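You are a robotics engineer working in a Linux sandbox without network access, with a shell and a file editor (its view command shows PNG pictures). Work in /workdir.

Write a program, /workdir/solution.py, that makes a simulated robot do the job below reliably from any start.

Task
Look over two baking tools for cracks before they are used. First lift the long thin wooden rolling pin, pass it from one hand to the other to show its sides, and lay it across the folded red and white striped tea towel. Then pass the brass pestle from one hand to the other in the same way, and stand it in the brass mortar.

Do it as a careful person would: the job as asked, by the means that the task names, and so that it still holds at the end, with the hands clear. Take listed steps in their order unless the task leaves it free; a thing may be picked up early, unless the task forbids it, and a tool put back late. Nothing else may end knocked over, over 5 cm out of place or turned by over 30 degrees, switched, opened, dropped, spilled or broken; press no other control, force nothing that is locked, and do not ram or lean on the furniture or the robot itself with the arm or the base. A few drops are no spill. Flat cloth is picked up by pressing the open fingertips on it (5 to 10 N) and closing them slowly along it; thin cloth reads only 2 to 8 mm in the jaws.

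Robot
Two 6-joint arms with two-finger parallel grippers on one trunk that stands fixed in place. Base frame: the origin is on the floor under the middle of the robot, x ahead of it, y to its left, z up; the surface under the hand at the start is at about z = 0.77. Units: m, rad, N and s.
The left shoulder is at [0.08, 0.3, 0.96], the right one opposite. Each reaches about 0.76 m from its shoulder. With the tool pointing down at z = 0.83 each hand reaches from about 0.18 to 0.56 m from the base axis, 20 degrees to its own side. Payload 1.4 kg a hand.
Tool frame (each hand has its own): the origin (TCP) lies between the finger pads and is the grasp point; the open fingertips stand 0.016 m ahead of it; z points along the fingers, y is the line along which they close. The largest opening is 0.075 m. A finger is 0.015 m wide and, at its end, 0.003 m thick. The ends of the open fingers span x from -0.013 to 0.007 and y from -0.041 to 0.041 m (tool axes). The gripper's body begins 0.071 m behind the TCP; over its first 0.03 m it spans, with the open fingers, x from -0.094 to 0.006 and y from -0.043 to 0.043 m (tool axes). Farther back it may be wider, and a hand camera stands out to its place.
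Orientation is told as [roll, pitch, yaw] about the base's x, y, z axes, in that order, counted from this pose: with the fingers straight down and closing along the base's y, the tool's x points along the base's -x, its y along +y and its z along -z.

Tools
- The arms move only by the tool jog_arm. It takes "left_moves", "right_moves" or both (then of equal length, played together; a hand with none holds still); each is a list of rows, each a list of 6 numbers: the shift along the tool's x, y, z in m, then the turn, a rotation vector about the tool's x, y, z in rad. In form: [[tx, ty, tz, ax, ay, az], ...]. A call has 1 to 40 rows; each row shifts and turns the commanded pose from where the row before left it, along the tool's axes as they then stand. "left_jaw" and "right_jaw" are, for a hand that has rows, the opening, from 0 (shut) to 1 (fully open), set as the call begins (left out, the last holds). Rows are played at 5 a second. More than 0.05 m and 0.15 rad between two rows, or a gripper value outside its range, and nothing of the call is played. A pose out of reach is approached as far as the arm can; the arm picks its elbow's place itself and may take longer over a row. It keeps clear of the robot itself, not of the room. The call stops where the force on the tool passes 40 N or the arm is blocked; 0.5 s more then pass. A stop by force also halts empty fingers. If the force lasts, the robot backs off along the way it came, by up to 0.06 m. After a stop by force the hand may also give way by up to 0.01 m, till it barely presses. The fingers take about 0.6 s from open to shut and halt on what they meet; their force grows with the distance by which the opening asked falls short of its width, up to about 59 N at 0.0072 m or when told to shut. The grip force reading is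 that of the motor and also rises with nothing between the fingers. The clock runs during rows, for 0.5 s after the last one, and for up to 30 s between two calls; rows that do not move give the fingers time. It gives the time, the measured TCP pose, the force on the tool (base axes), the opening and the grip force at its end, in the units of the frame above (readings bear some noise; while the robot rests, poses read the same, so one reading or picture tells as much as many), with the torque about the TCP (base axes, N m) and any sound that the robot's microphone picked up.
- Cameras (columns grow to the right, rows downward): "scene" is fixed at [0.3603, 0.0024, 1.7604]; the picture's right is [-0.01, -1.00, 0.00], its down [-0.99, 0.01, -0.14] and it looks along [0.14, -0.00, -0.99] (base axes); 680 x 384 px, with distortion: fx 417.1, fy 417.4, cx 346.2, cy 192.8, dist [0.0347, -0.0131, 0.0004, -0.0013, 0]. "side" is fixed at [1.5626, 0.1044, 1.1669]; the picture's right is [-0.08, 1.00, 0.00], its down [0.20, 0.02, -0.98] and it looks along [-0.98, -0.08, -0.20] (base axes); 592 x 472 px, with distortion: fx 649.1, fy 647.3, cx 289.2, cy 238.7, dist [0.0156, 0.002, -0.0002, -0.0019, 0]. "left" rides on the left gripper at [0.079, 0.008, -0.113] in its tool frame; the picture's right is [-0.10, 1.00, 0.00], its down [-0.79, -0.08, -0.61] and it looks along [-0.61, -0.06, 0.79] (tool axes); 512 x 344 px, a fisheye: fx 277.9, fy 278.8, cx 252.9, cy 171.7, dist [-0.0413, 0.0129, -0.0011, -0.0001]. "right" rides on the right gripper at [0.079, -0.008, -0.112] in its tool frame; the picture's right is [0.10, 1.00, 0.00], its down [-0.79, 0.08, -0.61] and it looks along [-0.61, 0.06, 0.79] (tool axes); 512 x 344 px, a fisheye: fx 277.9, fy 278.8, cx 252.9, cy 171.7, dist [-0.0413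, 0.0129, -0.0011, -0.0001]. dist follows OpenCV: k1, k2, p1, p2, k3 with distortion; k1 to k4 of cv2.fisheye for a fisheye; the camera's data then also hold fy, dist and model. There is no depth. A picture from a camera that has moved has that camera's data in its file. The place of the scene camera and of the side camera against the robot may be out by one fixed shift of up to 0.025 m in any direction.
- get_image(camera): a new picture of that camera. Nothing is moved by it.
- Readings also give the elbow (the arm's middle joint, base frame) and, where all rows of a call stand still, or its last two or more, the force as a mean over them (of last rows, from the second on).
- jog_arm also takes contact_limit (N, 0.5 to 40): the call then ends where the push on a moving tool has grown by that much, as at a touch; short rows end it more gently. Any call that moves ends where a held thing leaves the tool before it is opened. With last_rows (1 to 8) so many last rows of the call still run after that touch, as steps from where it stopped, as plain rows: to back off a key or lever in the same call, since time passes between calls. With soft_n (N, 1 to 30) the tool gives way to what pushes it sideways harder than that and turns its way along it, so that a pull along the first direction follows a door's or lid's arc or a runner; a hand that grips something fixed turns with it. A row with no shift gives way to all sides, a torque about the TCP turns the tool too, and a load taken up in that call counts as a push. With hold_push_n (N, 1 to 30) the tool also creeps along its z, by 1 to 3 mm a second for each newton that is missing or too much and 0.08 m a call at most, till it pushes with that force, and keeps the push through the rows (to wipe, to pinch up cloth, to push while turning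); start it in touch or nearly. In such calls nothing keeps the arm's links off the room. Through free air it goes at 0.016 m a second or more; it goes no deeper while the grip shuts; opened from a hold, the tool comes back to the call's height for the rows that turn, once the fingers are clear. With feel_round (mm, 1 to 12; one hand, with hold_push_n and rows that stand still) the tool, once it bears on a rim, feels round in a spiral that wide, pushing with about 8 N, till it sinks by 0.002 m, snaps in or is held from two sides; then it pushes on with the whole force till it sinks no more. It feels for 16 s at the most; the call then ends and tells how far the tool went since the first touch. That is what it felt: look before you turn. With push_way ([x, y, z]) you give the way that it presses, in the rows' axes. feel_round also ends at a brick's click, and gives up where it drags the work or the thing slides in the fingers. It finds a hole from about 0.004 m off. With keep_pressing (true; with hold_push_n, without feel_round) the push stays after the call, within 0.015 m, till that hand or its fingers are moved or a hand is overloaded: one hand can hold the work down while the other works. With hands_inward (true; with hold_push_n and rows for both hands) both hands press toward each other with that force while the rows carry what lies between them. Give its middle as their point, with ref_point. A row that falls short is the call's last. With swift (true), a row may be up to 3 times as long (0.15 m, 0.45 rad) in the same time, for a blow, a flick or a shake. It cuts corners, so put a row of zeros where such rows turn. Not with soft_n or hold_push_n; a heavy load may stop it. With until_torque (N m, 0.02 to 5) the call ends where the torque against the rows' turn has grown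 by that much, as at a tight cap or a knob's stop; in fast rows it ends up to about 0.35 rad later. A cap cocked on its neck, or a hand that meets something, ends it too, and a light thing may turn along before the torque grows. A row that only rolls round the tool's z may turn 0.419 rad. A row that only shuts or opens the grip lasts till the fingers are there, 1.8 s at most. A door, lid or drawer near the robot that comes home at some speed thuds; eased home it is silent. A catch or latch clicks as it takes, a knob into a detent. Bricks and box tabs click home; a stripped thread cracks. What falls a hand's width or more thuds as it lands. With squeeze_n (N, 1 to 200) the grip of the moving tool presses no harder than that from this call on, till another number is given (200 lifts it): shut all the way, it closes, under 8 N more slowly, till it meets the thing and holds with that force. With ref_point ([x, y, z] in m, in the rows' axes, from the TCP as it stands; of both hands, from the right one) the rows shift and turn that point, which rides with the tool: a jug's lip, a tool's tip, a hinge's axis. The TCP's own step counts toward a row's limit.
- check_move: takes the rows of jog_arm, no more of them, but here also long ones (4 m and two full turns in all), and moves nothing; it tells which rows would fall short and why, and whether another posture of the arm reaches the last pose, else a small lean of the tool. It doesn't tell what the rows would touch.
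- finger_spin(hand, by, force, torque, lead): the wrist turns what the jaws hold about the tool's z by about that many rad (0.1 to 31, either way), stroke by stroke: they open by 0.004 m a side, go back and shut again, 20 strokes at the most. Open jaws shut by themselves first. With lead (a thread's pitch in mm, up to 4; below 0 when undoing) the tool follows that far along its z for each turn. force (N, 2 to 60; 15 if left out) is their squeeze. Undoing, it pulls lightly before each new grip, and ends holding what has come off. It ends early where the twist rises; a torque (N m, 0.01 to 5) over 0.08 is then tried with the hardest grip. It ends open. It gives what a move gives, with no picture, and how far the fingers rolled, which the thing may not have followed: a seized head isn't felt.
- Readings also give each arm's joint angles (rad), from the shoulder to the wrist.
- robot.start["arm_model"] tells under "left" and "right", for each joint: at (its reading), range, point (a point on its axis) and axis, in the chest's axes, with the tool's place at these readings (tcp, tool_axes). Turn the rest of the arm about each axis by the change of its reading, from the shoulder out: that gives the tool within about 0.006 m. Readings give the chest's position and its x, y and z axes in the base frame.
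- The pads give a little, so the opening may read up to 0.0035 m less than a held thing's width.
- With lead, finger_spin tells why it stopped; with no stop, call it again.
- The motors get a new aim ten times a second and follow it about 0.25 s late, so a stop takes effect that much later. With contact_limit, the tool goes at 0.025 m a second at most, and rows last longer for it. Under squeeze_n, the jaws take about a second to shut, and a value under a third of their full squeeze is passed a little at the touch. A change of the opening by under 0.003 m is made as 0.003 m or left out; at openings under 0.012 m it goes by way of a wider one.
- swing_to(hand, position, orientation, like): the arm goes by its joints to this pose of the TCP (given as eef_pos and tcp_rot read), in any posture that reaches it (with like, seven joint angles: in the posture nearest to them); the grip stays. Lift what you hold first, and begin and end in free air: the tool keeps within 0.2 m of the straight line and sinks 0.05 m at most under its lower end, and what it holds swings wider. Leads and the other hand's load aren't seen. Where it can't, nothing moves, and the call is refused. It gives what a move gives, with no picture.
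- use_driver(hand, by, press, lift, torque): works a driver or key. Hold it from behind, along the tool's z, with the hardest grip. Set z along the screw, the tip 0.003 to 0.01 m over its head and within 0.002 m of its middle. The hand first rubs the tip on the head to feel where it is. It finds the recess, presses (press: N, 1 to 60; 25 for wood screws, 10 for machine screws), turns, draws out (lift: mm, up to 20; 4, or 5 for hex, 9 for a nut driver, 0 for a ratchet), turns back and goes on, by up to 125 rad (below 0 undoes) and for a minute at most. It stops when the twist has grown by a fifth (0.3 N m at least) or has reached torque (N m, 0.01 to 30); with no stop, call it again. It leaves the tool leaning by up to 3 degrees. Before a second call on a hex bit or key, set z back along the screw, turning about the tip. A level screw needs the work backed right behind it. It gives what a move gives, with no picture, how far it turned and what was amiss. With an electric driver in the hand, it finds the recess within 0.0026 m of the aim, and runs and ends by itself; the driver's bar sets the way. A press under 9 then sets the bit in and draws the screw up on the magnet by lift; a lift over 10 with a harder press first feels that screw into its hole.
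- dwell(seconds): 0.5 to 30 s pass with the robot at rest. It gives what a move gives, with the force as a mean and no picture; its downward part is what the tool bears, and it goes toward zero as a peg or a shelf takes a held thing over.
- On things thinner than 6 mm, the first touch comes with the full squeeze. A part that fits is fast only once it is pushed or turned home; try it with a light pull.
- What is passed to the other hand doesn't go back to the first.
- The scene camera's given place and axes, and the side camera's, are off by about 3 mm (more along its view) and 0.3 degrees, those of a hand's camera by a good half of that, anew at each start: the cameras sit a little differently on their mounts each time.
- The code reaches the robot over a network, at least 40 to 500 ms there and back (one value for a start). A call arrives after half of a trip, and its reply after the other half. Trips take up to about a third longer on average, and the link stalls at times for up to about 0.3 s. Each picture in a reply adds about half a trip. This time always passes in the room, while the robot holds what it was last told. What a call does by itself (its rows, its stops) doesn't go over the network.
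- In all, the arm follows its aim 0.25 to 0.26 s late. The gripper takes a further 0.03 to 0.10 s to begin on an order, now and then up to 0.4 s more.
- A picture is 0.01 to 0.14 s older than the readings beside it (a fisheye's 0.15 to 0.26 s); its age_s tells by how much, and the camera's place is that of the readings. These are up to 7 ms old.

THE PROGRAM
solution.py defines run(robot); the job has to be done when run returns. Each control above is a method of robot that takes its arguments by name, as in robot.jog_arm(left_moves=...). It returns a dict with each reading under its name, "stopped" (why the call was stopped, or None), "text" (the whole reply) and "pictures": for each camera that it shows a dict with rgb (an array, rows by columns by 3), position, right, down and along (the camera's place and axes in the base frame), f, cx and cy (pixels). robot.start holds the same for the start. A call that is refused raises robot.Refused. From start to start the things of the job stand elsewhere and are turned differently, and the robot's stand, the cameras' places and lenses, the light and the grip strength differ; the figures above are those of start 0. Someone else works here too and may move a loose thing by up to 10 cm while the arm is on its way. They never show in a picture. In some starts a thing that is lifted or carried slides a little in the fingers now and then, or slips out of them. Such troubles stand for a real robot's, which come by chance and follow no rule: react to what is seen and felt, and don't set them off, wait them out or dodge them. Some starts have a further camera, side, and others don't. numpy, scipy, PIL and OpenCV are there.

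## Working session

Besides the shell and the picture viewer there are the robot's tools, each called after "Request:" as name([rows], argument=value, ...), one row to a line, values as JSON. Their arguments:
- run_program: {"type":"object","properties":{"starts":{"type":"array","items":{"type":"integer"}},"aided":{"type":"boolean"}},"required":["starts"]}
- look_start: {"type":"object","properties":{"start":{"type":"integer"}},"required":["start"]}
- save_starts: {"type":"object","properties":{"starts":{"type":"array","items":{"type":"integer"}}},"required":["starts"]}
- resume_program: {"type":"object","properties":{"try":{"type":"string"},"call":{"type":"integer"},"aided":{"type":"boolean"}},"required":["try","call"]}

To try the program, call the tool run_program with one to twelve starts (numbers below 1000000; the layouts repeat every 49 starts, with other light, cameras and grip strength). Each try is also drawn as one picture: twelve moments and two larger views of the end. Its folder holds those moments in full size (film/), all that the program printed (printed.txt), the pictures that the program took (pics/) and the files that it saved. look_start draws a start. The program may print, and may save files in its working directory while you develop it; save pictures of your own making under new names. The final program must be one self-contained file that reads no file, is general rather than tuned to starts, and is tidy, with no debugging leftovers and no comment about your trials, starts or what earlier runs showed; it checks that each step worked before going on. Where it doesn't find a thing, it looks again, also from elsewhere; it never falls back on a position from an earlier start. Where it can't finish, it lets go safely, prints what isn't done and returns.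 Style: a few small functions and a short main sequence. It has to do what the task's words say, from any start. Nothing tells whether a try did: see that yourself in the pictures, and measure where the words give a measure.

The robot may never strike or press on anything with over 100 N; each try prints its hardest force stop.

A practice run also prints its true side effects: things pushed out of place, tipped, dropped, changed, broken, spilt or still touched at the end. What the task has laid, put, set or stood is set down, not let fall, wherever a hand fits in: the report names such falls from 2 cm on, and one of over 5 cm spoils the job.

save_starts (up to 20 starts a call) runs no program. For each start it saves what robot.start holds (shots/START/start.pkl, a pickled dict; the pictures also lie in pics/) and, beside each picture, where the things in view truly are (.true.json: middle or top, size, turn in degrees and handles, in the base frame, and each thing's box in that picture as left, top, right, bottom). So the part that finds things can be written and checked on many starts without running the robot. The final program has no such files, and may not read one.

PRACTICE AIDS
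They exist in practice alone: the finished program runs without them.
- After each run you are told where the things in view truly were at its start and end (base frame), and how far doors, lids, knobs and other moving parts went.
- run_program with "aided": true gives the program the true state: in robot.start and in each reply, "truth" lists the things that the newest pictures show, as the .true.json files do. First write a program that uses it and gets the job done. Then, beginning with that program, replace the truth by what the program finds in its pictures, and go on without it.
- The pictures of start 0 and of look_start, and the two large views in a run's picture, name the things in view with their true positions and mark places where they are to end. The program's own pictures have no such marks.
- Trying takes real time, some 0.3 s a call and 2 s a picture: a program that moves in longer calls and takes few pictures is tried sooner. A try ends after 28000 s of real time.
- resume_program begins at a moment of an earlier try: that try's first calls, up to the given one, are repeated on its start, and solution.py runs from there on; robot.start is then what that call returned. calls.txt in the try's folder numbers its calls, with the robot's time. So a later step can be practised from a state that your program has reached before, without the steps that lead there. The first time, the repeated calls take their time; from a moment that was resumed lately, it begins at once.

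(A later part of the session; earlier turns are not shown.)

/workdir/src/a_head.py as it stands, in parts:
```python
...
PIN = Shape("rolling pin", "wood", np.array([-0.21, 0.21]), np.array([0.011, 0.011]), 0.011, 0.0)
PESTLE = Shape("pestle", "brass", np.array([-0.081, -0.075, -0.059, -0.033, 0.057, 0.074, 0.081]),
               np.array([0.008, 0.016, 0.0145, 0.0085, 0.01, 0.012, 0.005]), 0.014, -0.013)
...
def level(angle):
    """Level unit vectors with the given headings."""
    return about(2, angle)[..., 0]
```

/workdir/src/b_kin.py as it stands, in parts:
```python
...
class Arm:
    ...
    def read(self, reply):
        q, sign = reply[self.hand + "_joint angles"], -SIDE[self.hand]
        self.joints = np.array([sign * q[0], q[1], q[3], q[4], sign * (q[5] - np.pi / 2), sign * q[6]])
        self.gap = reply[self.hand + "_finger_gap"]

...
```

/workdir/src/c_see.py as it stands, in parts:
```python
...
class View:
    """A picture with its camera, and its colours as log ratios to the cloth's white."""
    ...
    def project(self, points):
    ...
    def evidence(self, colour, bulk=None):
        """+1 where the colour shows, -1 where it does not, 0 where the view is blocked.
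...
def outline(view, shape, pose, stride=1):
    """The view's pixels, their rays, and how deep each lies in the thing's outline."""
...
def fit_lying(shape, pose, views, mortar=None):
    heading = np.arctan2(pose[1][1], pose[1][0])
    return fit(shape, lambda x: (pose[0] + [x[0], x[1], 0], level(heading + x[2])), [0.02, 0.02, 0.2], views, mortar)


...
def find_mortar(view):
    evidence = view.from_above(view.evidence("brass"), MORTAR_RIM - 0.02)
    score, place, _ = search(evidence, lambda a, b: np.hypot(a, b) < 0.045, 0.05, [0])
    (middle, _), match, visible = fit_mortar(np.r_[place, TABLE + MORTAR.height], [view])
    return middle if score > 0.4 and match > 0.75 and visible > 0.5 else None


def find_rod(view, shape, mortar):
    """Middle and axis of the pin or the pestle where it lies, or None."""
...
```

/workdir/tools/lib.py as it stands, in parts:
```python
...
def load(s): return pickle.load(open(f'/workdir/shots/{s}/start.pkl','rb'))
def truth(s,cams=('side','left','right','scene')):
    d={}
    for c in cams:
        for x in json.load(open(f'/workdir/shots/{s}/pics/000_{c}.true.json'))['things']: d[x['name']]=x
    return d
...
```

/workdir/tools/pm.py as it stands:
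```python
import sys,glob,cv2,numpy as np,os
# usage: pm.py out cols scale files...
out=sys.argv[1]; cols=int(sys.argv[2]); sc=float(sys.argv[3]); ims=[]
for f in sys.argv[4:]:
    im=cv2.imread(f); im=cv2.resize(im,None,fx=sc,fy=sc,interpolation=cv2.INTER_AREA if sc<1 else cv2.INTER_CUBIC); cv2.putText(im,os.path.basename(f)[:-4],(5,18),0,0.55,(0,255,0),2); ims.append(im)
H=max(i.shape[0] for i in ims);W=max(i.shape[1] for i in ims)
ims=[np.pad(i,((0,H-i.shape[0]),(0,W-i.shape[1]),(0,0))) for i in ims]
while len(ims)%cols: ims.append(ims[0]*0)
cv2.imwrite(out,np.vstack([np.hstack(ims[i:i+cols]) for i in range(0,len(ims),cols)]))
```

View /workdir/view/m.png

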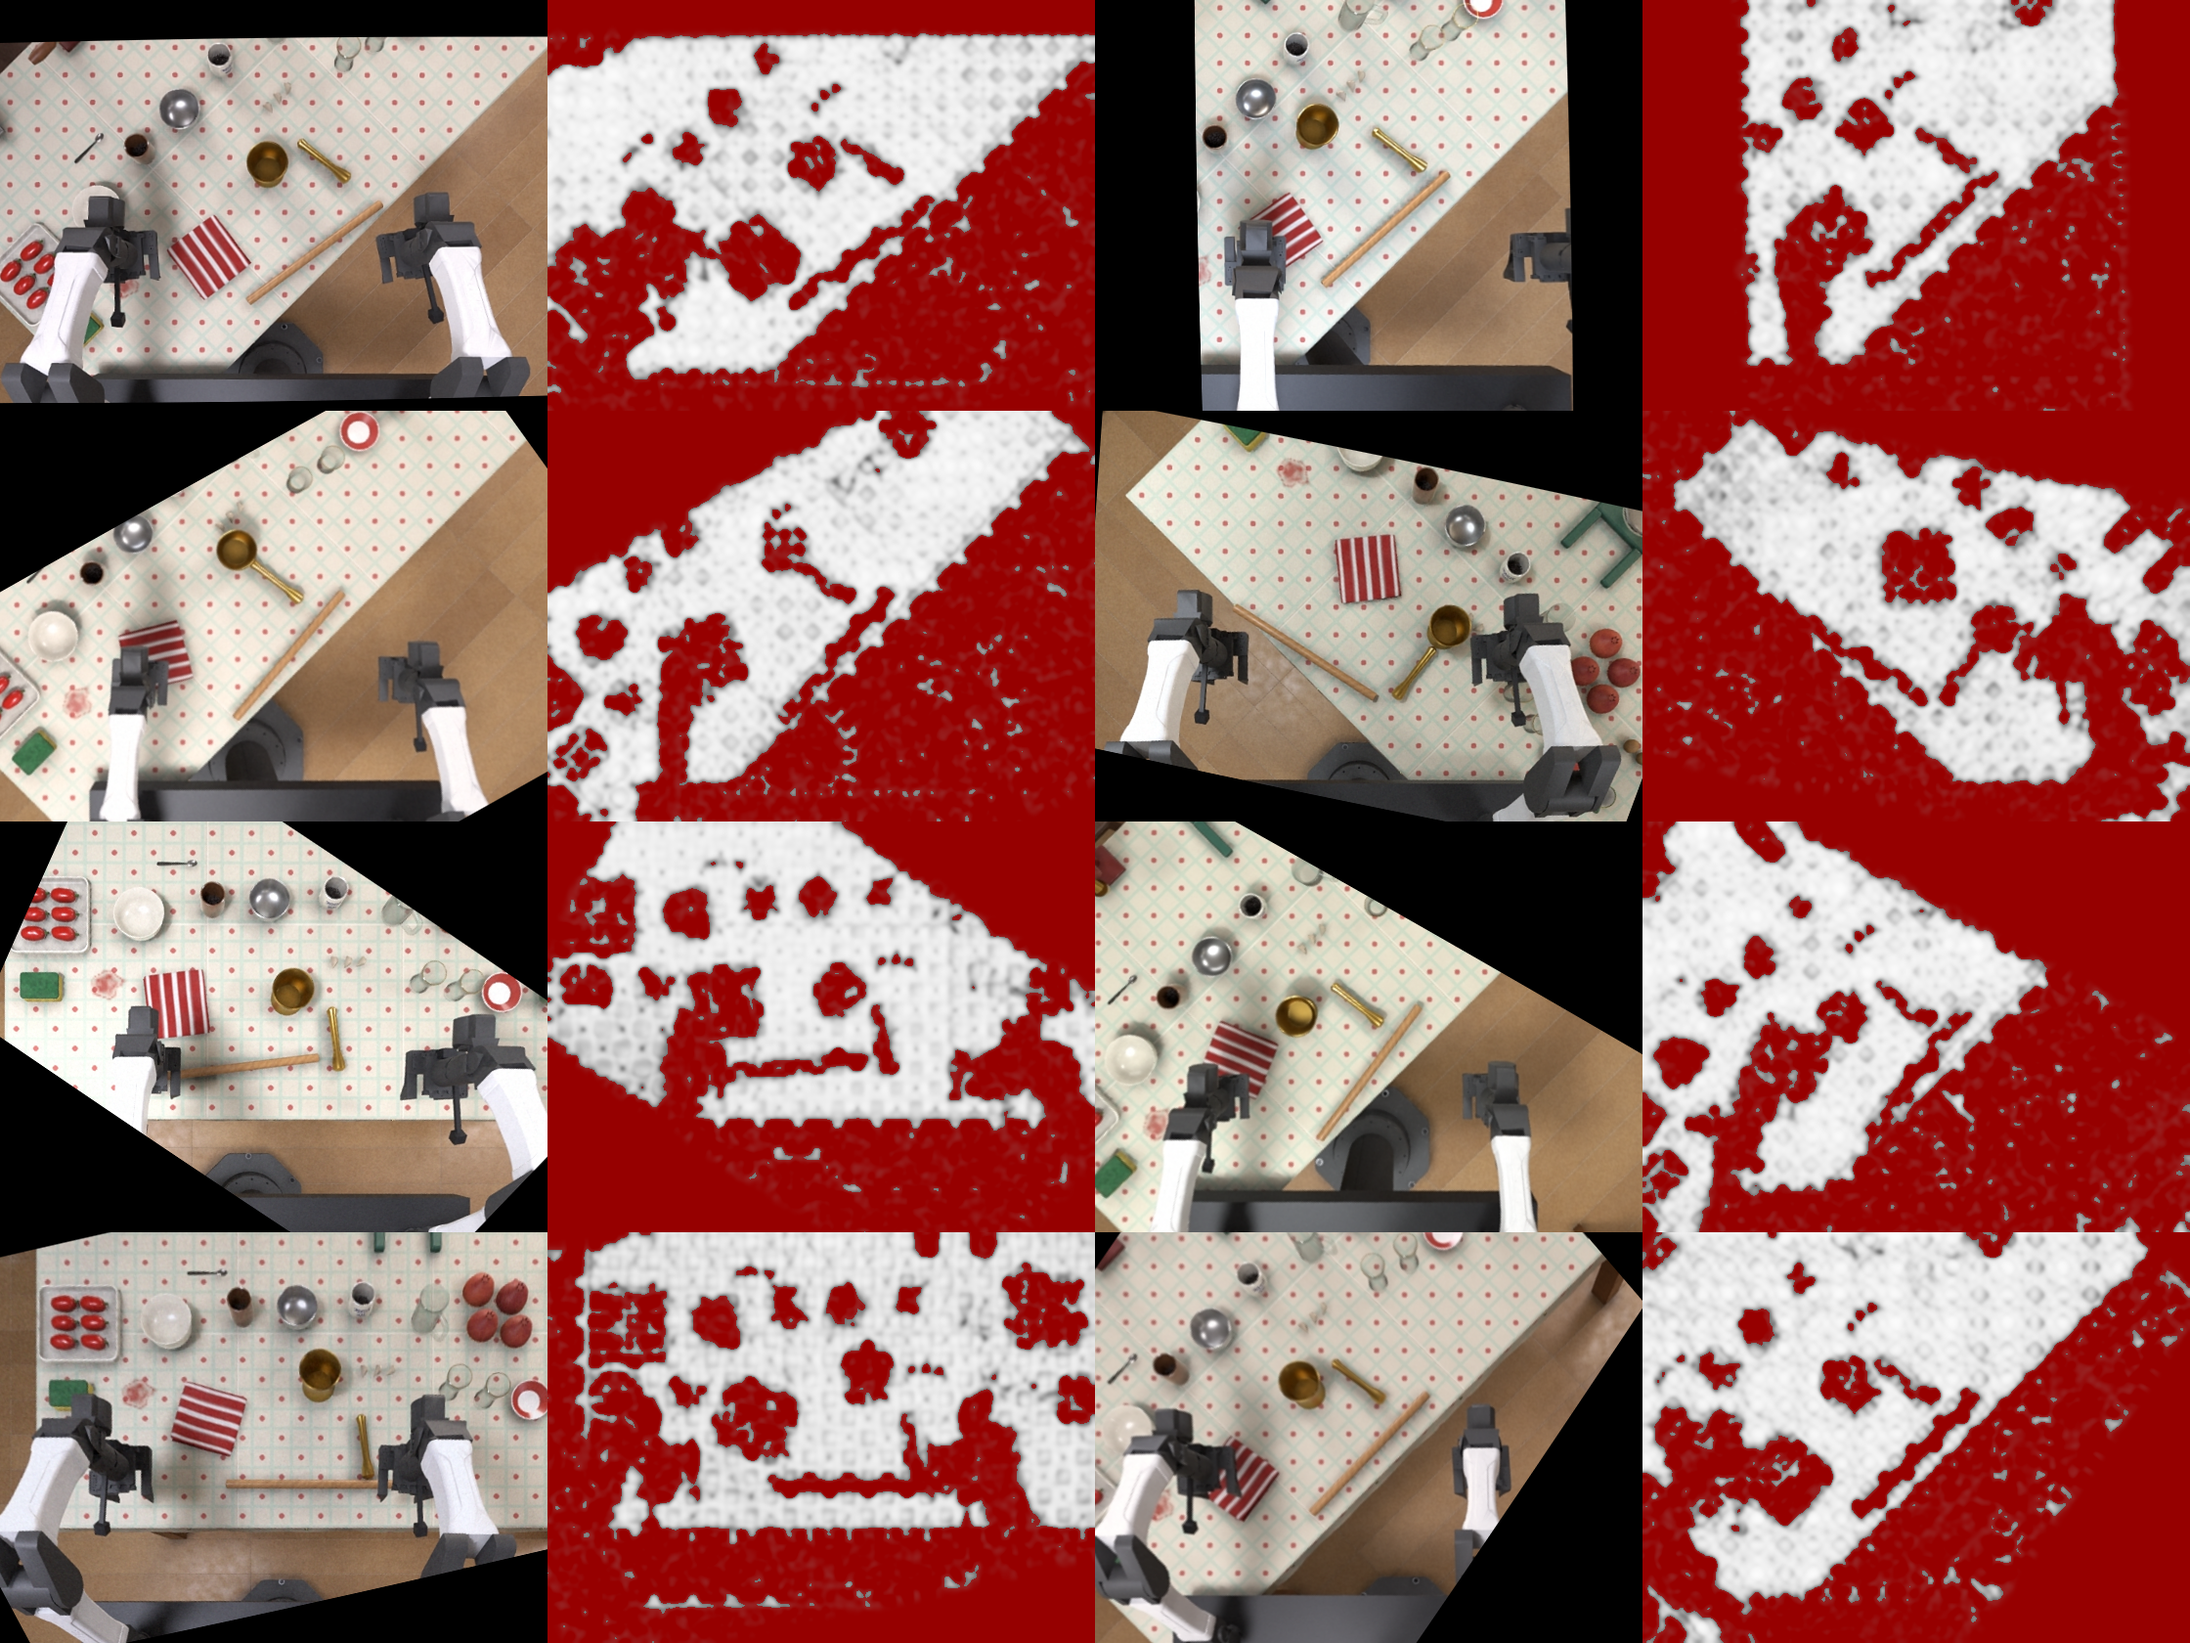

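```bash
cd /workdir; export OMP_NUM_THREADS=1; cat > tools/t_p.py <<'E'
import sys,time; sys.path.insert(0,'tools')
from lib import load,truth,tool
exec(''.join(open('/workdir/src/'+f).read() for f in ('a_head.py','b_kin.py','c_see.py')))
ims=[]
for s in map(int,sys.argv[1:]):
    st=load(s); t=truth(s); v=View(st['pictures']['scene']); m=find_mortar(v); sh=np.r_[(m-t['brass mortar']['centre'])[:2],0]
    pose=(t['brass pestle']['centre']+sh,level(np.radians(t['brass pestle']['yaw']-97.4)))
    p,ma,vis=fit_lying(PESTLE,pose,[v],m); print(s,p,ma,vis,find_rod(v,PESTLE,m))
    u=v.project(pose[0]).astype(int); sl=np.s_[max(u[1]-45,0):u[1]+45,u[0]-45:u[0]+45]
    e=v.evidence('brass'); d=outline(v,PESTLE,p)[2].reshape(e.shape[::-1]).T
    a=st['pictures']['scene']['rgb'][sl][...,::-1]; b=np.dstack([(e[sl]+1)*127]*2+[(d[sl]>0)*255]).astype(np.uint8)
    c=np.dstack([(v.yellow[sl]*200).clip(0,255)]*3).astype(np.uint8); r=np.dstack([(v.red[sl]*400).clip(0,255)]*3).astype(np.uint8)
    ims.append(cv2.resize(np.vstack([a,b,c,r]),(360,1440),interpolation=0))
cv2.imwrite('view/m.png',np.hstack(ims))
E
python tools/t_p.py 1 11 19 51 17
```

```text
1 (array([0.71282332, 0.06936601, 0.784     ]), array([ 0.60973545, -0.79260499,  0.        ])) 0.6970582 1.0016611295681064 None
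11 (array([0.66094048, 0.0058847 , 0.784     ]), array([ 0.60886885, -0.7932709 ,  0.        ])) 0.5690495 0.9665271966527197 None
19 (array([ 0.63229736, -0.02903249,  0.784     ]), array([ 0.62633724, -0.77955222,  0.        ])) 0.67748755 0.9959595959595959 None
51 (array([0.61967366, 0.05569492, 0.784     ]), array([ 0.61207707, -0.79079812,  0.        ])) 0.6328077 0.9703703703703703 None
17 (array([0.53893245, 0.1521968 , 0.784     ]), array([ 0.99140141, -0.13085579,  0.        ])) 0.845665 1.0013966480446927 (array([0.53893   , 0.15219686, 0.784     ]), array([ 0.99140656, -0.13081676,  0.        ]))
```

View /workdir/view/m.png

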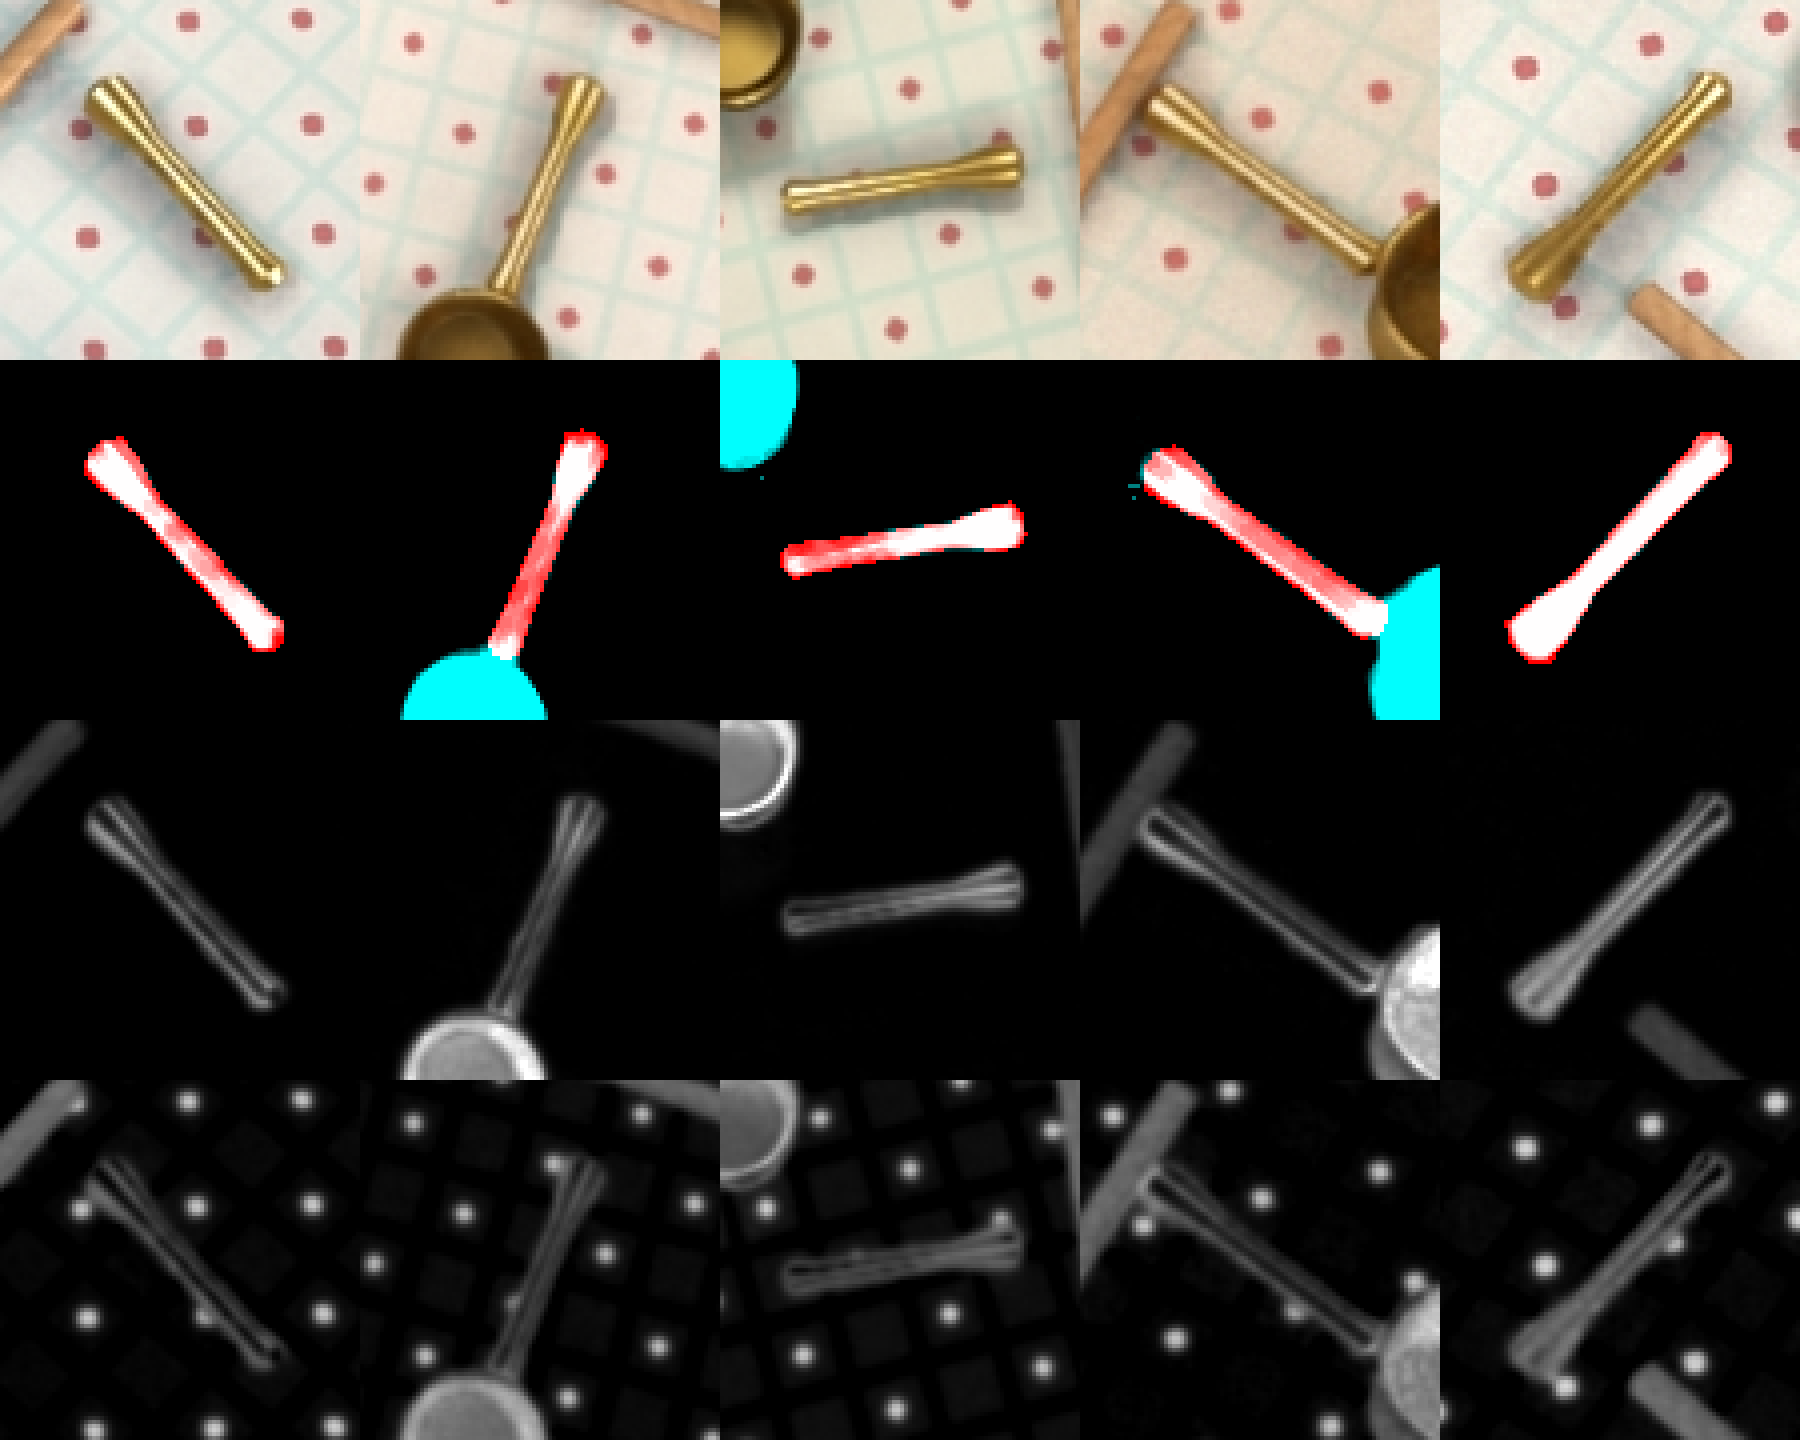

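```bash
cd /workdir; export OMP_NUM_THREADS=1; cat > tools/t_c.py <<'E'
import sys,time; sys.path.insert(0,'tools')
from lib import load,truth,tool
exec(''.join(open('/workdir/src/'+f).read() for f in ('a_head.py','b_kin.py','c_see.py')))
np.set_printoptions(precision=2,suppress=True,linewidth=200)
for s in range(0,60,2):
    st=load(s); t=truth(s); v=View(st['pictures']['scene']); m=find_mortar(v); sh=np.r_[(m-t['brass mortar']['centre'])[:2],0]
    o=f'{s:2d}'
    for S,n,off in((PESTLE,'brass pestle',-97.4),(PIN,'thin rolling pin',0)):
        pose=(t[n]['centre']+sh,level(np.radians(t[n]['yaw']+off)))
        d=outline(v,S,pose)[2].reshape(v.red.shape[::-1]).T
        k=(d>0.003)&(v.yellow>0.05)
        o+=f"  Y{np.percentile(v.yellow[k],[10,50,90])} h{np.percentile(v.red[k]/v.yellow[k],[10,50,90])}"
        k=(d<-0.006)&(d>-0.02); 
        if S is PESTLE: o+=f" bg{np.percentile(v.yellow[k],[50,80])}"
    print(o)
E
python tools/t_c.py
```

```text
 0  Y[0.34 0.58 0.74] h[0.31 0.35 0.39] bg[0.   0.01]  Y[0.2  0.27 0.31] h[0.88 0.96 1.09]
 2  Y[0.4  0.63 0.76] h[0.32 0.37 0.44] bg[0.   0.05]  Y[0.2  0.28 0.31] h[0.87 0.96 1.08]
 4  Y[0.36 0.57 0.76] h[0.26 0.34 0.39] bg[-0.01  0.01]  Y[0.18 0.26 0.31] h[0.89 0.98 1.15]
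 6  Y[0.44 0.62 0.73] h[0.36 0.4  0.45] bg[-0.  0.]  Y[0.2  0.25 0.29] h[0.91 0.97 1.1 ]
 8  Y[0.42 0.58 0.68] h[0.35 0.39 0.45] bg[-0.  0.]  Y[0.2  0.25 0.3 ] h[0.91 1.   1.1 ]
10  Y[0.46 0.63 0.72] h[0.36 0.4  0.45] bg[-0.01 -0.  ]  Y[0.22 0.27 0.3 ] h[0.94 1.01 1.11]
12  Y[0.39 0.57 0.73] h[0.32 0.36 0.41] bg[-0.  0.]  Y[0.25 0.28 0.31] h[0.89 0.95 1.01]
14  Y[0.44 0.62 0.75] h[0.3  0.35 0.4 ] bg[-0.  0.]  Y[0.18 0.25 0.29] h[0.91 0.99 1.23]
16  Y[0.25 0.52 0.72] h[0.27 0.35 0.43] bg[0.   0.01]  Y[0.19 0.28 0.33] h[0.82 0.91 1.1 ]
18  Y[0.35 0.62 0.79] h[0.32 0.39 0.43] bg[-0.03  0.01]  Y[0.22 0.28 0.32] h[0.91 0.97 1.15]
20  Y[0.51 0.67 0.76] h[0.37 0.4  0.45] bg[0.   0.01]  Y[0.23 0.28 0.31] h[0.87 0.93 1.02]
22  Y[0.3  0.57 0.73] h[0.21 0.32 0.36] bg[-0.02  0.02]  Y[0.23 0.29 0.33] h[0.79 0.84 0.92]
24  Y[0.44 0.62 0.75] h[0.28 0.36 0.4 ] bg[-0.01 -0.01]  Y[0.21 0.27 0.3 ] h[0.85 0.9  1.06]
26  Y[0.21 0.34 0.56] h[0.29 0.37 0.45] bg[-0.  0.]  Y[0.23 0.26 0.3 ] h[0.87 0.94 1.02]
28  Y[0.25 0.51 0.73] h[0.12 0.32 0.39] bg[0. 0.]  Y[0.24 0.27 0.31] h[0.84 0.91 0.98]
30  Y[0.23 0.47 0.71] h[0.3  0.36 0.44] bg[-0.01  0.  ]  Y[0.25 0.28 0.31] h[0.88 0.93 0.98]
32  Y[0.36 0.55 0.66] h[0.33 0.38 0.44] bg[0. 0.]  Y[0.2  0.26 0.3 ] h[0.94 1.02 1.15]
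34  Y[0.23 0.35 0.54] h[0.18 0.33 0.4 ] bg[0.01 0.04]  Y[0.24 0.29 0.31] h[0.82 0.88 0.95]
36  Y[0.55 0.66 0.77] h[0.38 0.4  0.43] bg[0.01 0.01]  Y[0.19 0.26 0.31] h[0.93 0.99 1.18]
38  Y[0.36 0.63 0.78] h[0.27 0.35 0.41] bg[-0.01  0.01]  Y[0.22 0.28 0.3 ] h[0.86 0.92 1.05]
40  Y[0.27 0.53 0.75] h[0.31 0.36 0.42] bg[-0.01 -0.  ]  Y[0.17 0.24 0.28] h[0.93 1.04 1.3 ]
42  Y[0.46 0.62 0.7 ] h[0.34 0.38 0.43] bg[-0.01 -0.01]  Y[0.16 0.26 0.3 ] h[0.83 0.93 1.12]
44  Y[0.21 0.34 0.55] h[0.13 0.3  0.36] bg[-0.  0.]  Y[0.21 0.28 0.31] h[0.83 0.88 0.98]
46  Y[0.4  0.6  0.68] h[0.34 0.38 0.44] bg[-0.01 -0.  ]  Y[0.2  0.26 0.29] h[0.89 0.97 1.1 ]
48  Y[0.26 0.51 0.78] h[0.23 0.33 0.38] bg[-0.01 -0.  ]  Y[0.18 0.26 0.29] h[0.9  0.98 1.21]
50  Y[0.45 0.64 0.73] h[0.36 0.41 0.46] bg[-0.01 -0.01]  Y[0.21 0.26 0.29] h[0.9  0.97 1.07]
52  Y[0.35 0.58 0.71] h[0.3  0.35 0.42] bg[-0.    0.01]  Y[0.24 0.28 0.31] h[0.84 0.9  0.99]
54  Y[0.26 0.53 0.75] h[0.32 0.38 0.51] bg[0.   0.01]  Y[0.24 0.28 0.32] h[0.83 0.9  1.  ]
56  Y[0.53 0.64 0.71] h[0.35 0.39 0.42] bg[0.01 0.01]  Y[0.23 0.28 0.32] h[0.85 0.93 1.05]
58  Y[0.5  0.65 0.76] h[0.33 0.38 0.43] bg[0.   0.01]  Y[0.22 0.29 0.33] h[0.85 0.94 1.1 ]
```

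```bash
cd /workdir; export OMP_NUM_THREADS=1; python - <<'E'
import pickle,numpy as np,cv2,glob
np.set_printoptions(precision=3,suppress=True,linewidth=200)
for run in ('008_start17','007_start13'):
  L=pickle.load(open(f'runs/{run}/log.pkl','rb'))
  for tag,r,a in L:
    for c,p in r['pictures'].items():
        if c=='side': continue
        rgb=cv2.GaussianBlur(p['rgb'].astype(np.float32),(0,0),.6)+6
        pale = (rgb.min(2) > 0.72 * rgb.max(2)) & (rgb.min(2) > 0.5 * np.percentile(rgb, 90))
        w=np.median(rgb[pale],0); print(run,c,w,np.log(w[:2]/w[1:]),pale.mean().round(2),np.median(rgb[310:330,230:280].reshape(-1,3),0) if c!='scene' else '')
E
python tools/pm.py view/m.png 4 0.95 runs/008_start17/pics/*_left.png runs/008_start17/pics/*_right.png runs/007_start13/pics/*_left.png
```

```text
008_start17 scene [234.363 231.462 219.345] [0.012 0.054] 0.63 
008_start17 right [233.733 223.956 207.851] [0.043 0.075] 0.51 [88.285 85.047 85.978]
008_start17 left [237.522 236.66  218.389] [0.004 0.08 ] 0.6 [78.934 77.933 78.216]
008_start17 left [181.614 177.829 163.509] [0.021 0.084] 0.56 [58.555 57.707 59.083]
008_start17 right [215.081 206.912 192.262] [0.039 0.073] 0.4 [74.56  71.947 73.429]
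008_start17 right [228.013 217.695 202.658] [0.046 0.072] 0.41 [80.425 77.591 78.629]
008_start17 right [199.59  186.518 169.581] [0.068 0.095] 0.54 [60.387 58.195 58.243]
008_start17 left [173.526 168.666 152.805] [0.028 0.099] 0.59 [58.511 58.031 58.984]
008_start17 left [181.609 175.332 160.031] [0.035 0.091] 0.56 [61.267 60.617 62.09 ]
008_start17 right [214.472 200.105 182.214] [0.069 0.094] 0.55 [64.347 61.651 62.031]
008_start17 left [152.363 144.412 133.879] [0.054 0.076] 0.69 [33.144 30.729 27.075]
008_start17 right [185.384 172.974 157.631] [0.069 0.093] 0.55 [55.326 53.26  53.479]
008_start17 scene [234.614 231.509 219.378] [0.013 0.054] 0.63 
007_start13 scene [196.321 193.28  176.823] [0.016 0.089] 0.58 
007_start13 right [189.666 175.058 161.438] [0.08  0.081] 0.29 [35.456 33.334 32.406]
007_start13 left [192.114 190.61  172.773] [0.008 0.098] 0.64 [36.925 35.931 35.562]
007_start13 left [189.532 186.04  169.007] [0.019 0.096] 0.52 [34.987 33.285 32.797]
007_start13 right [199.142 188.665 172.475] [0.054 0.09 ] 0.41 [24.241 21.616 20.774]
007_start13 left [189.149 187.242 170.168] [0.01  0.096] 0.62 [35.052 34.325 33.79 ]
007_start13 left [198.738 194.535 176.166] [0.021 0.099] 0.65 [38.177 37.322 36.977]
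007_start13 left [142.115 131.469 117.292] [0.078 0.114] 0.63 [25.976 24.247 21.108]
007_start13 right [229.001 219.083 201.357] [0.044 0.084] 0.4 [29.077 26.158 24.875]
007_start13 scene [195.762 192.682 176.296] [0.016 0.089] 0.55 
007_start13 scene [194.145 191.138 174.773] [0.016 0.09 ] 0.55 
007_start13 left [140.731 130.326 116.039] [0.077 0.116] 0.56 [23.544 22.564 19.492]
```

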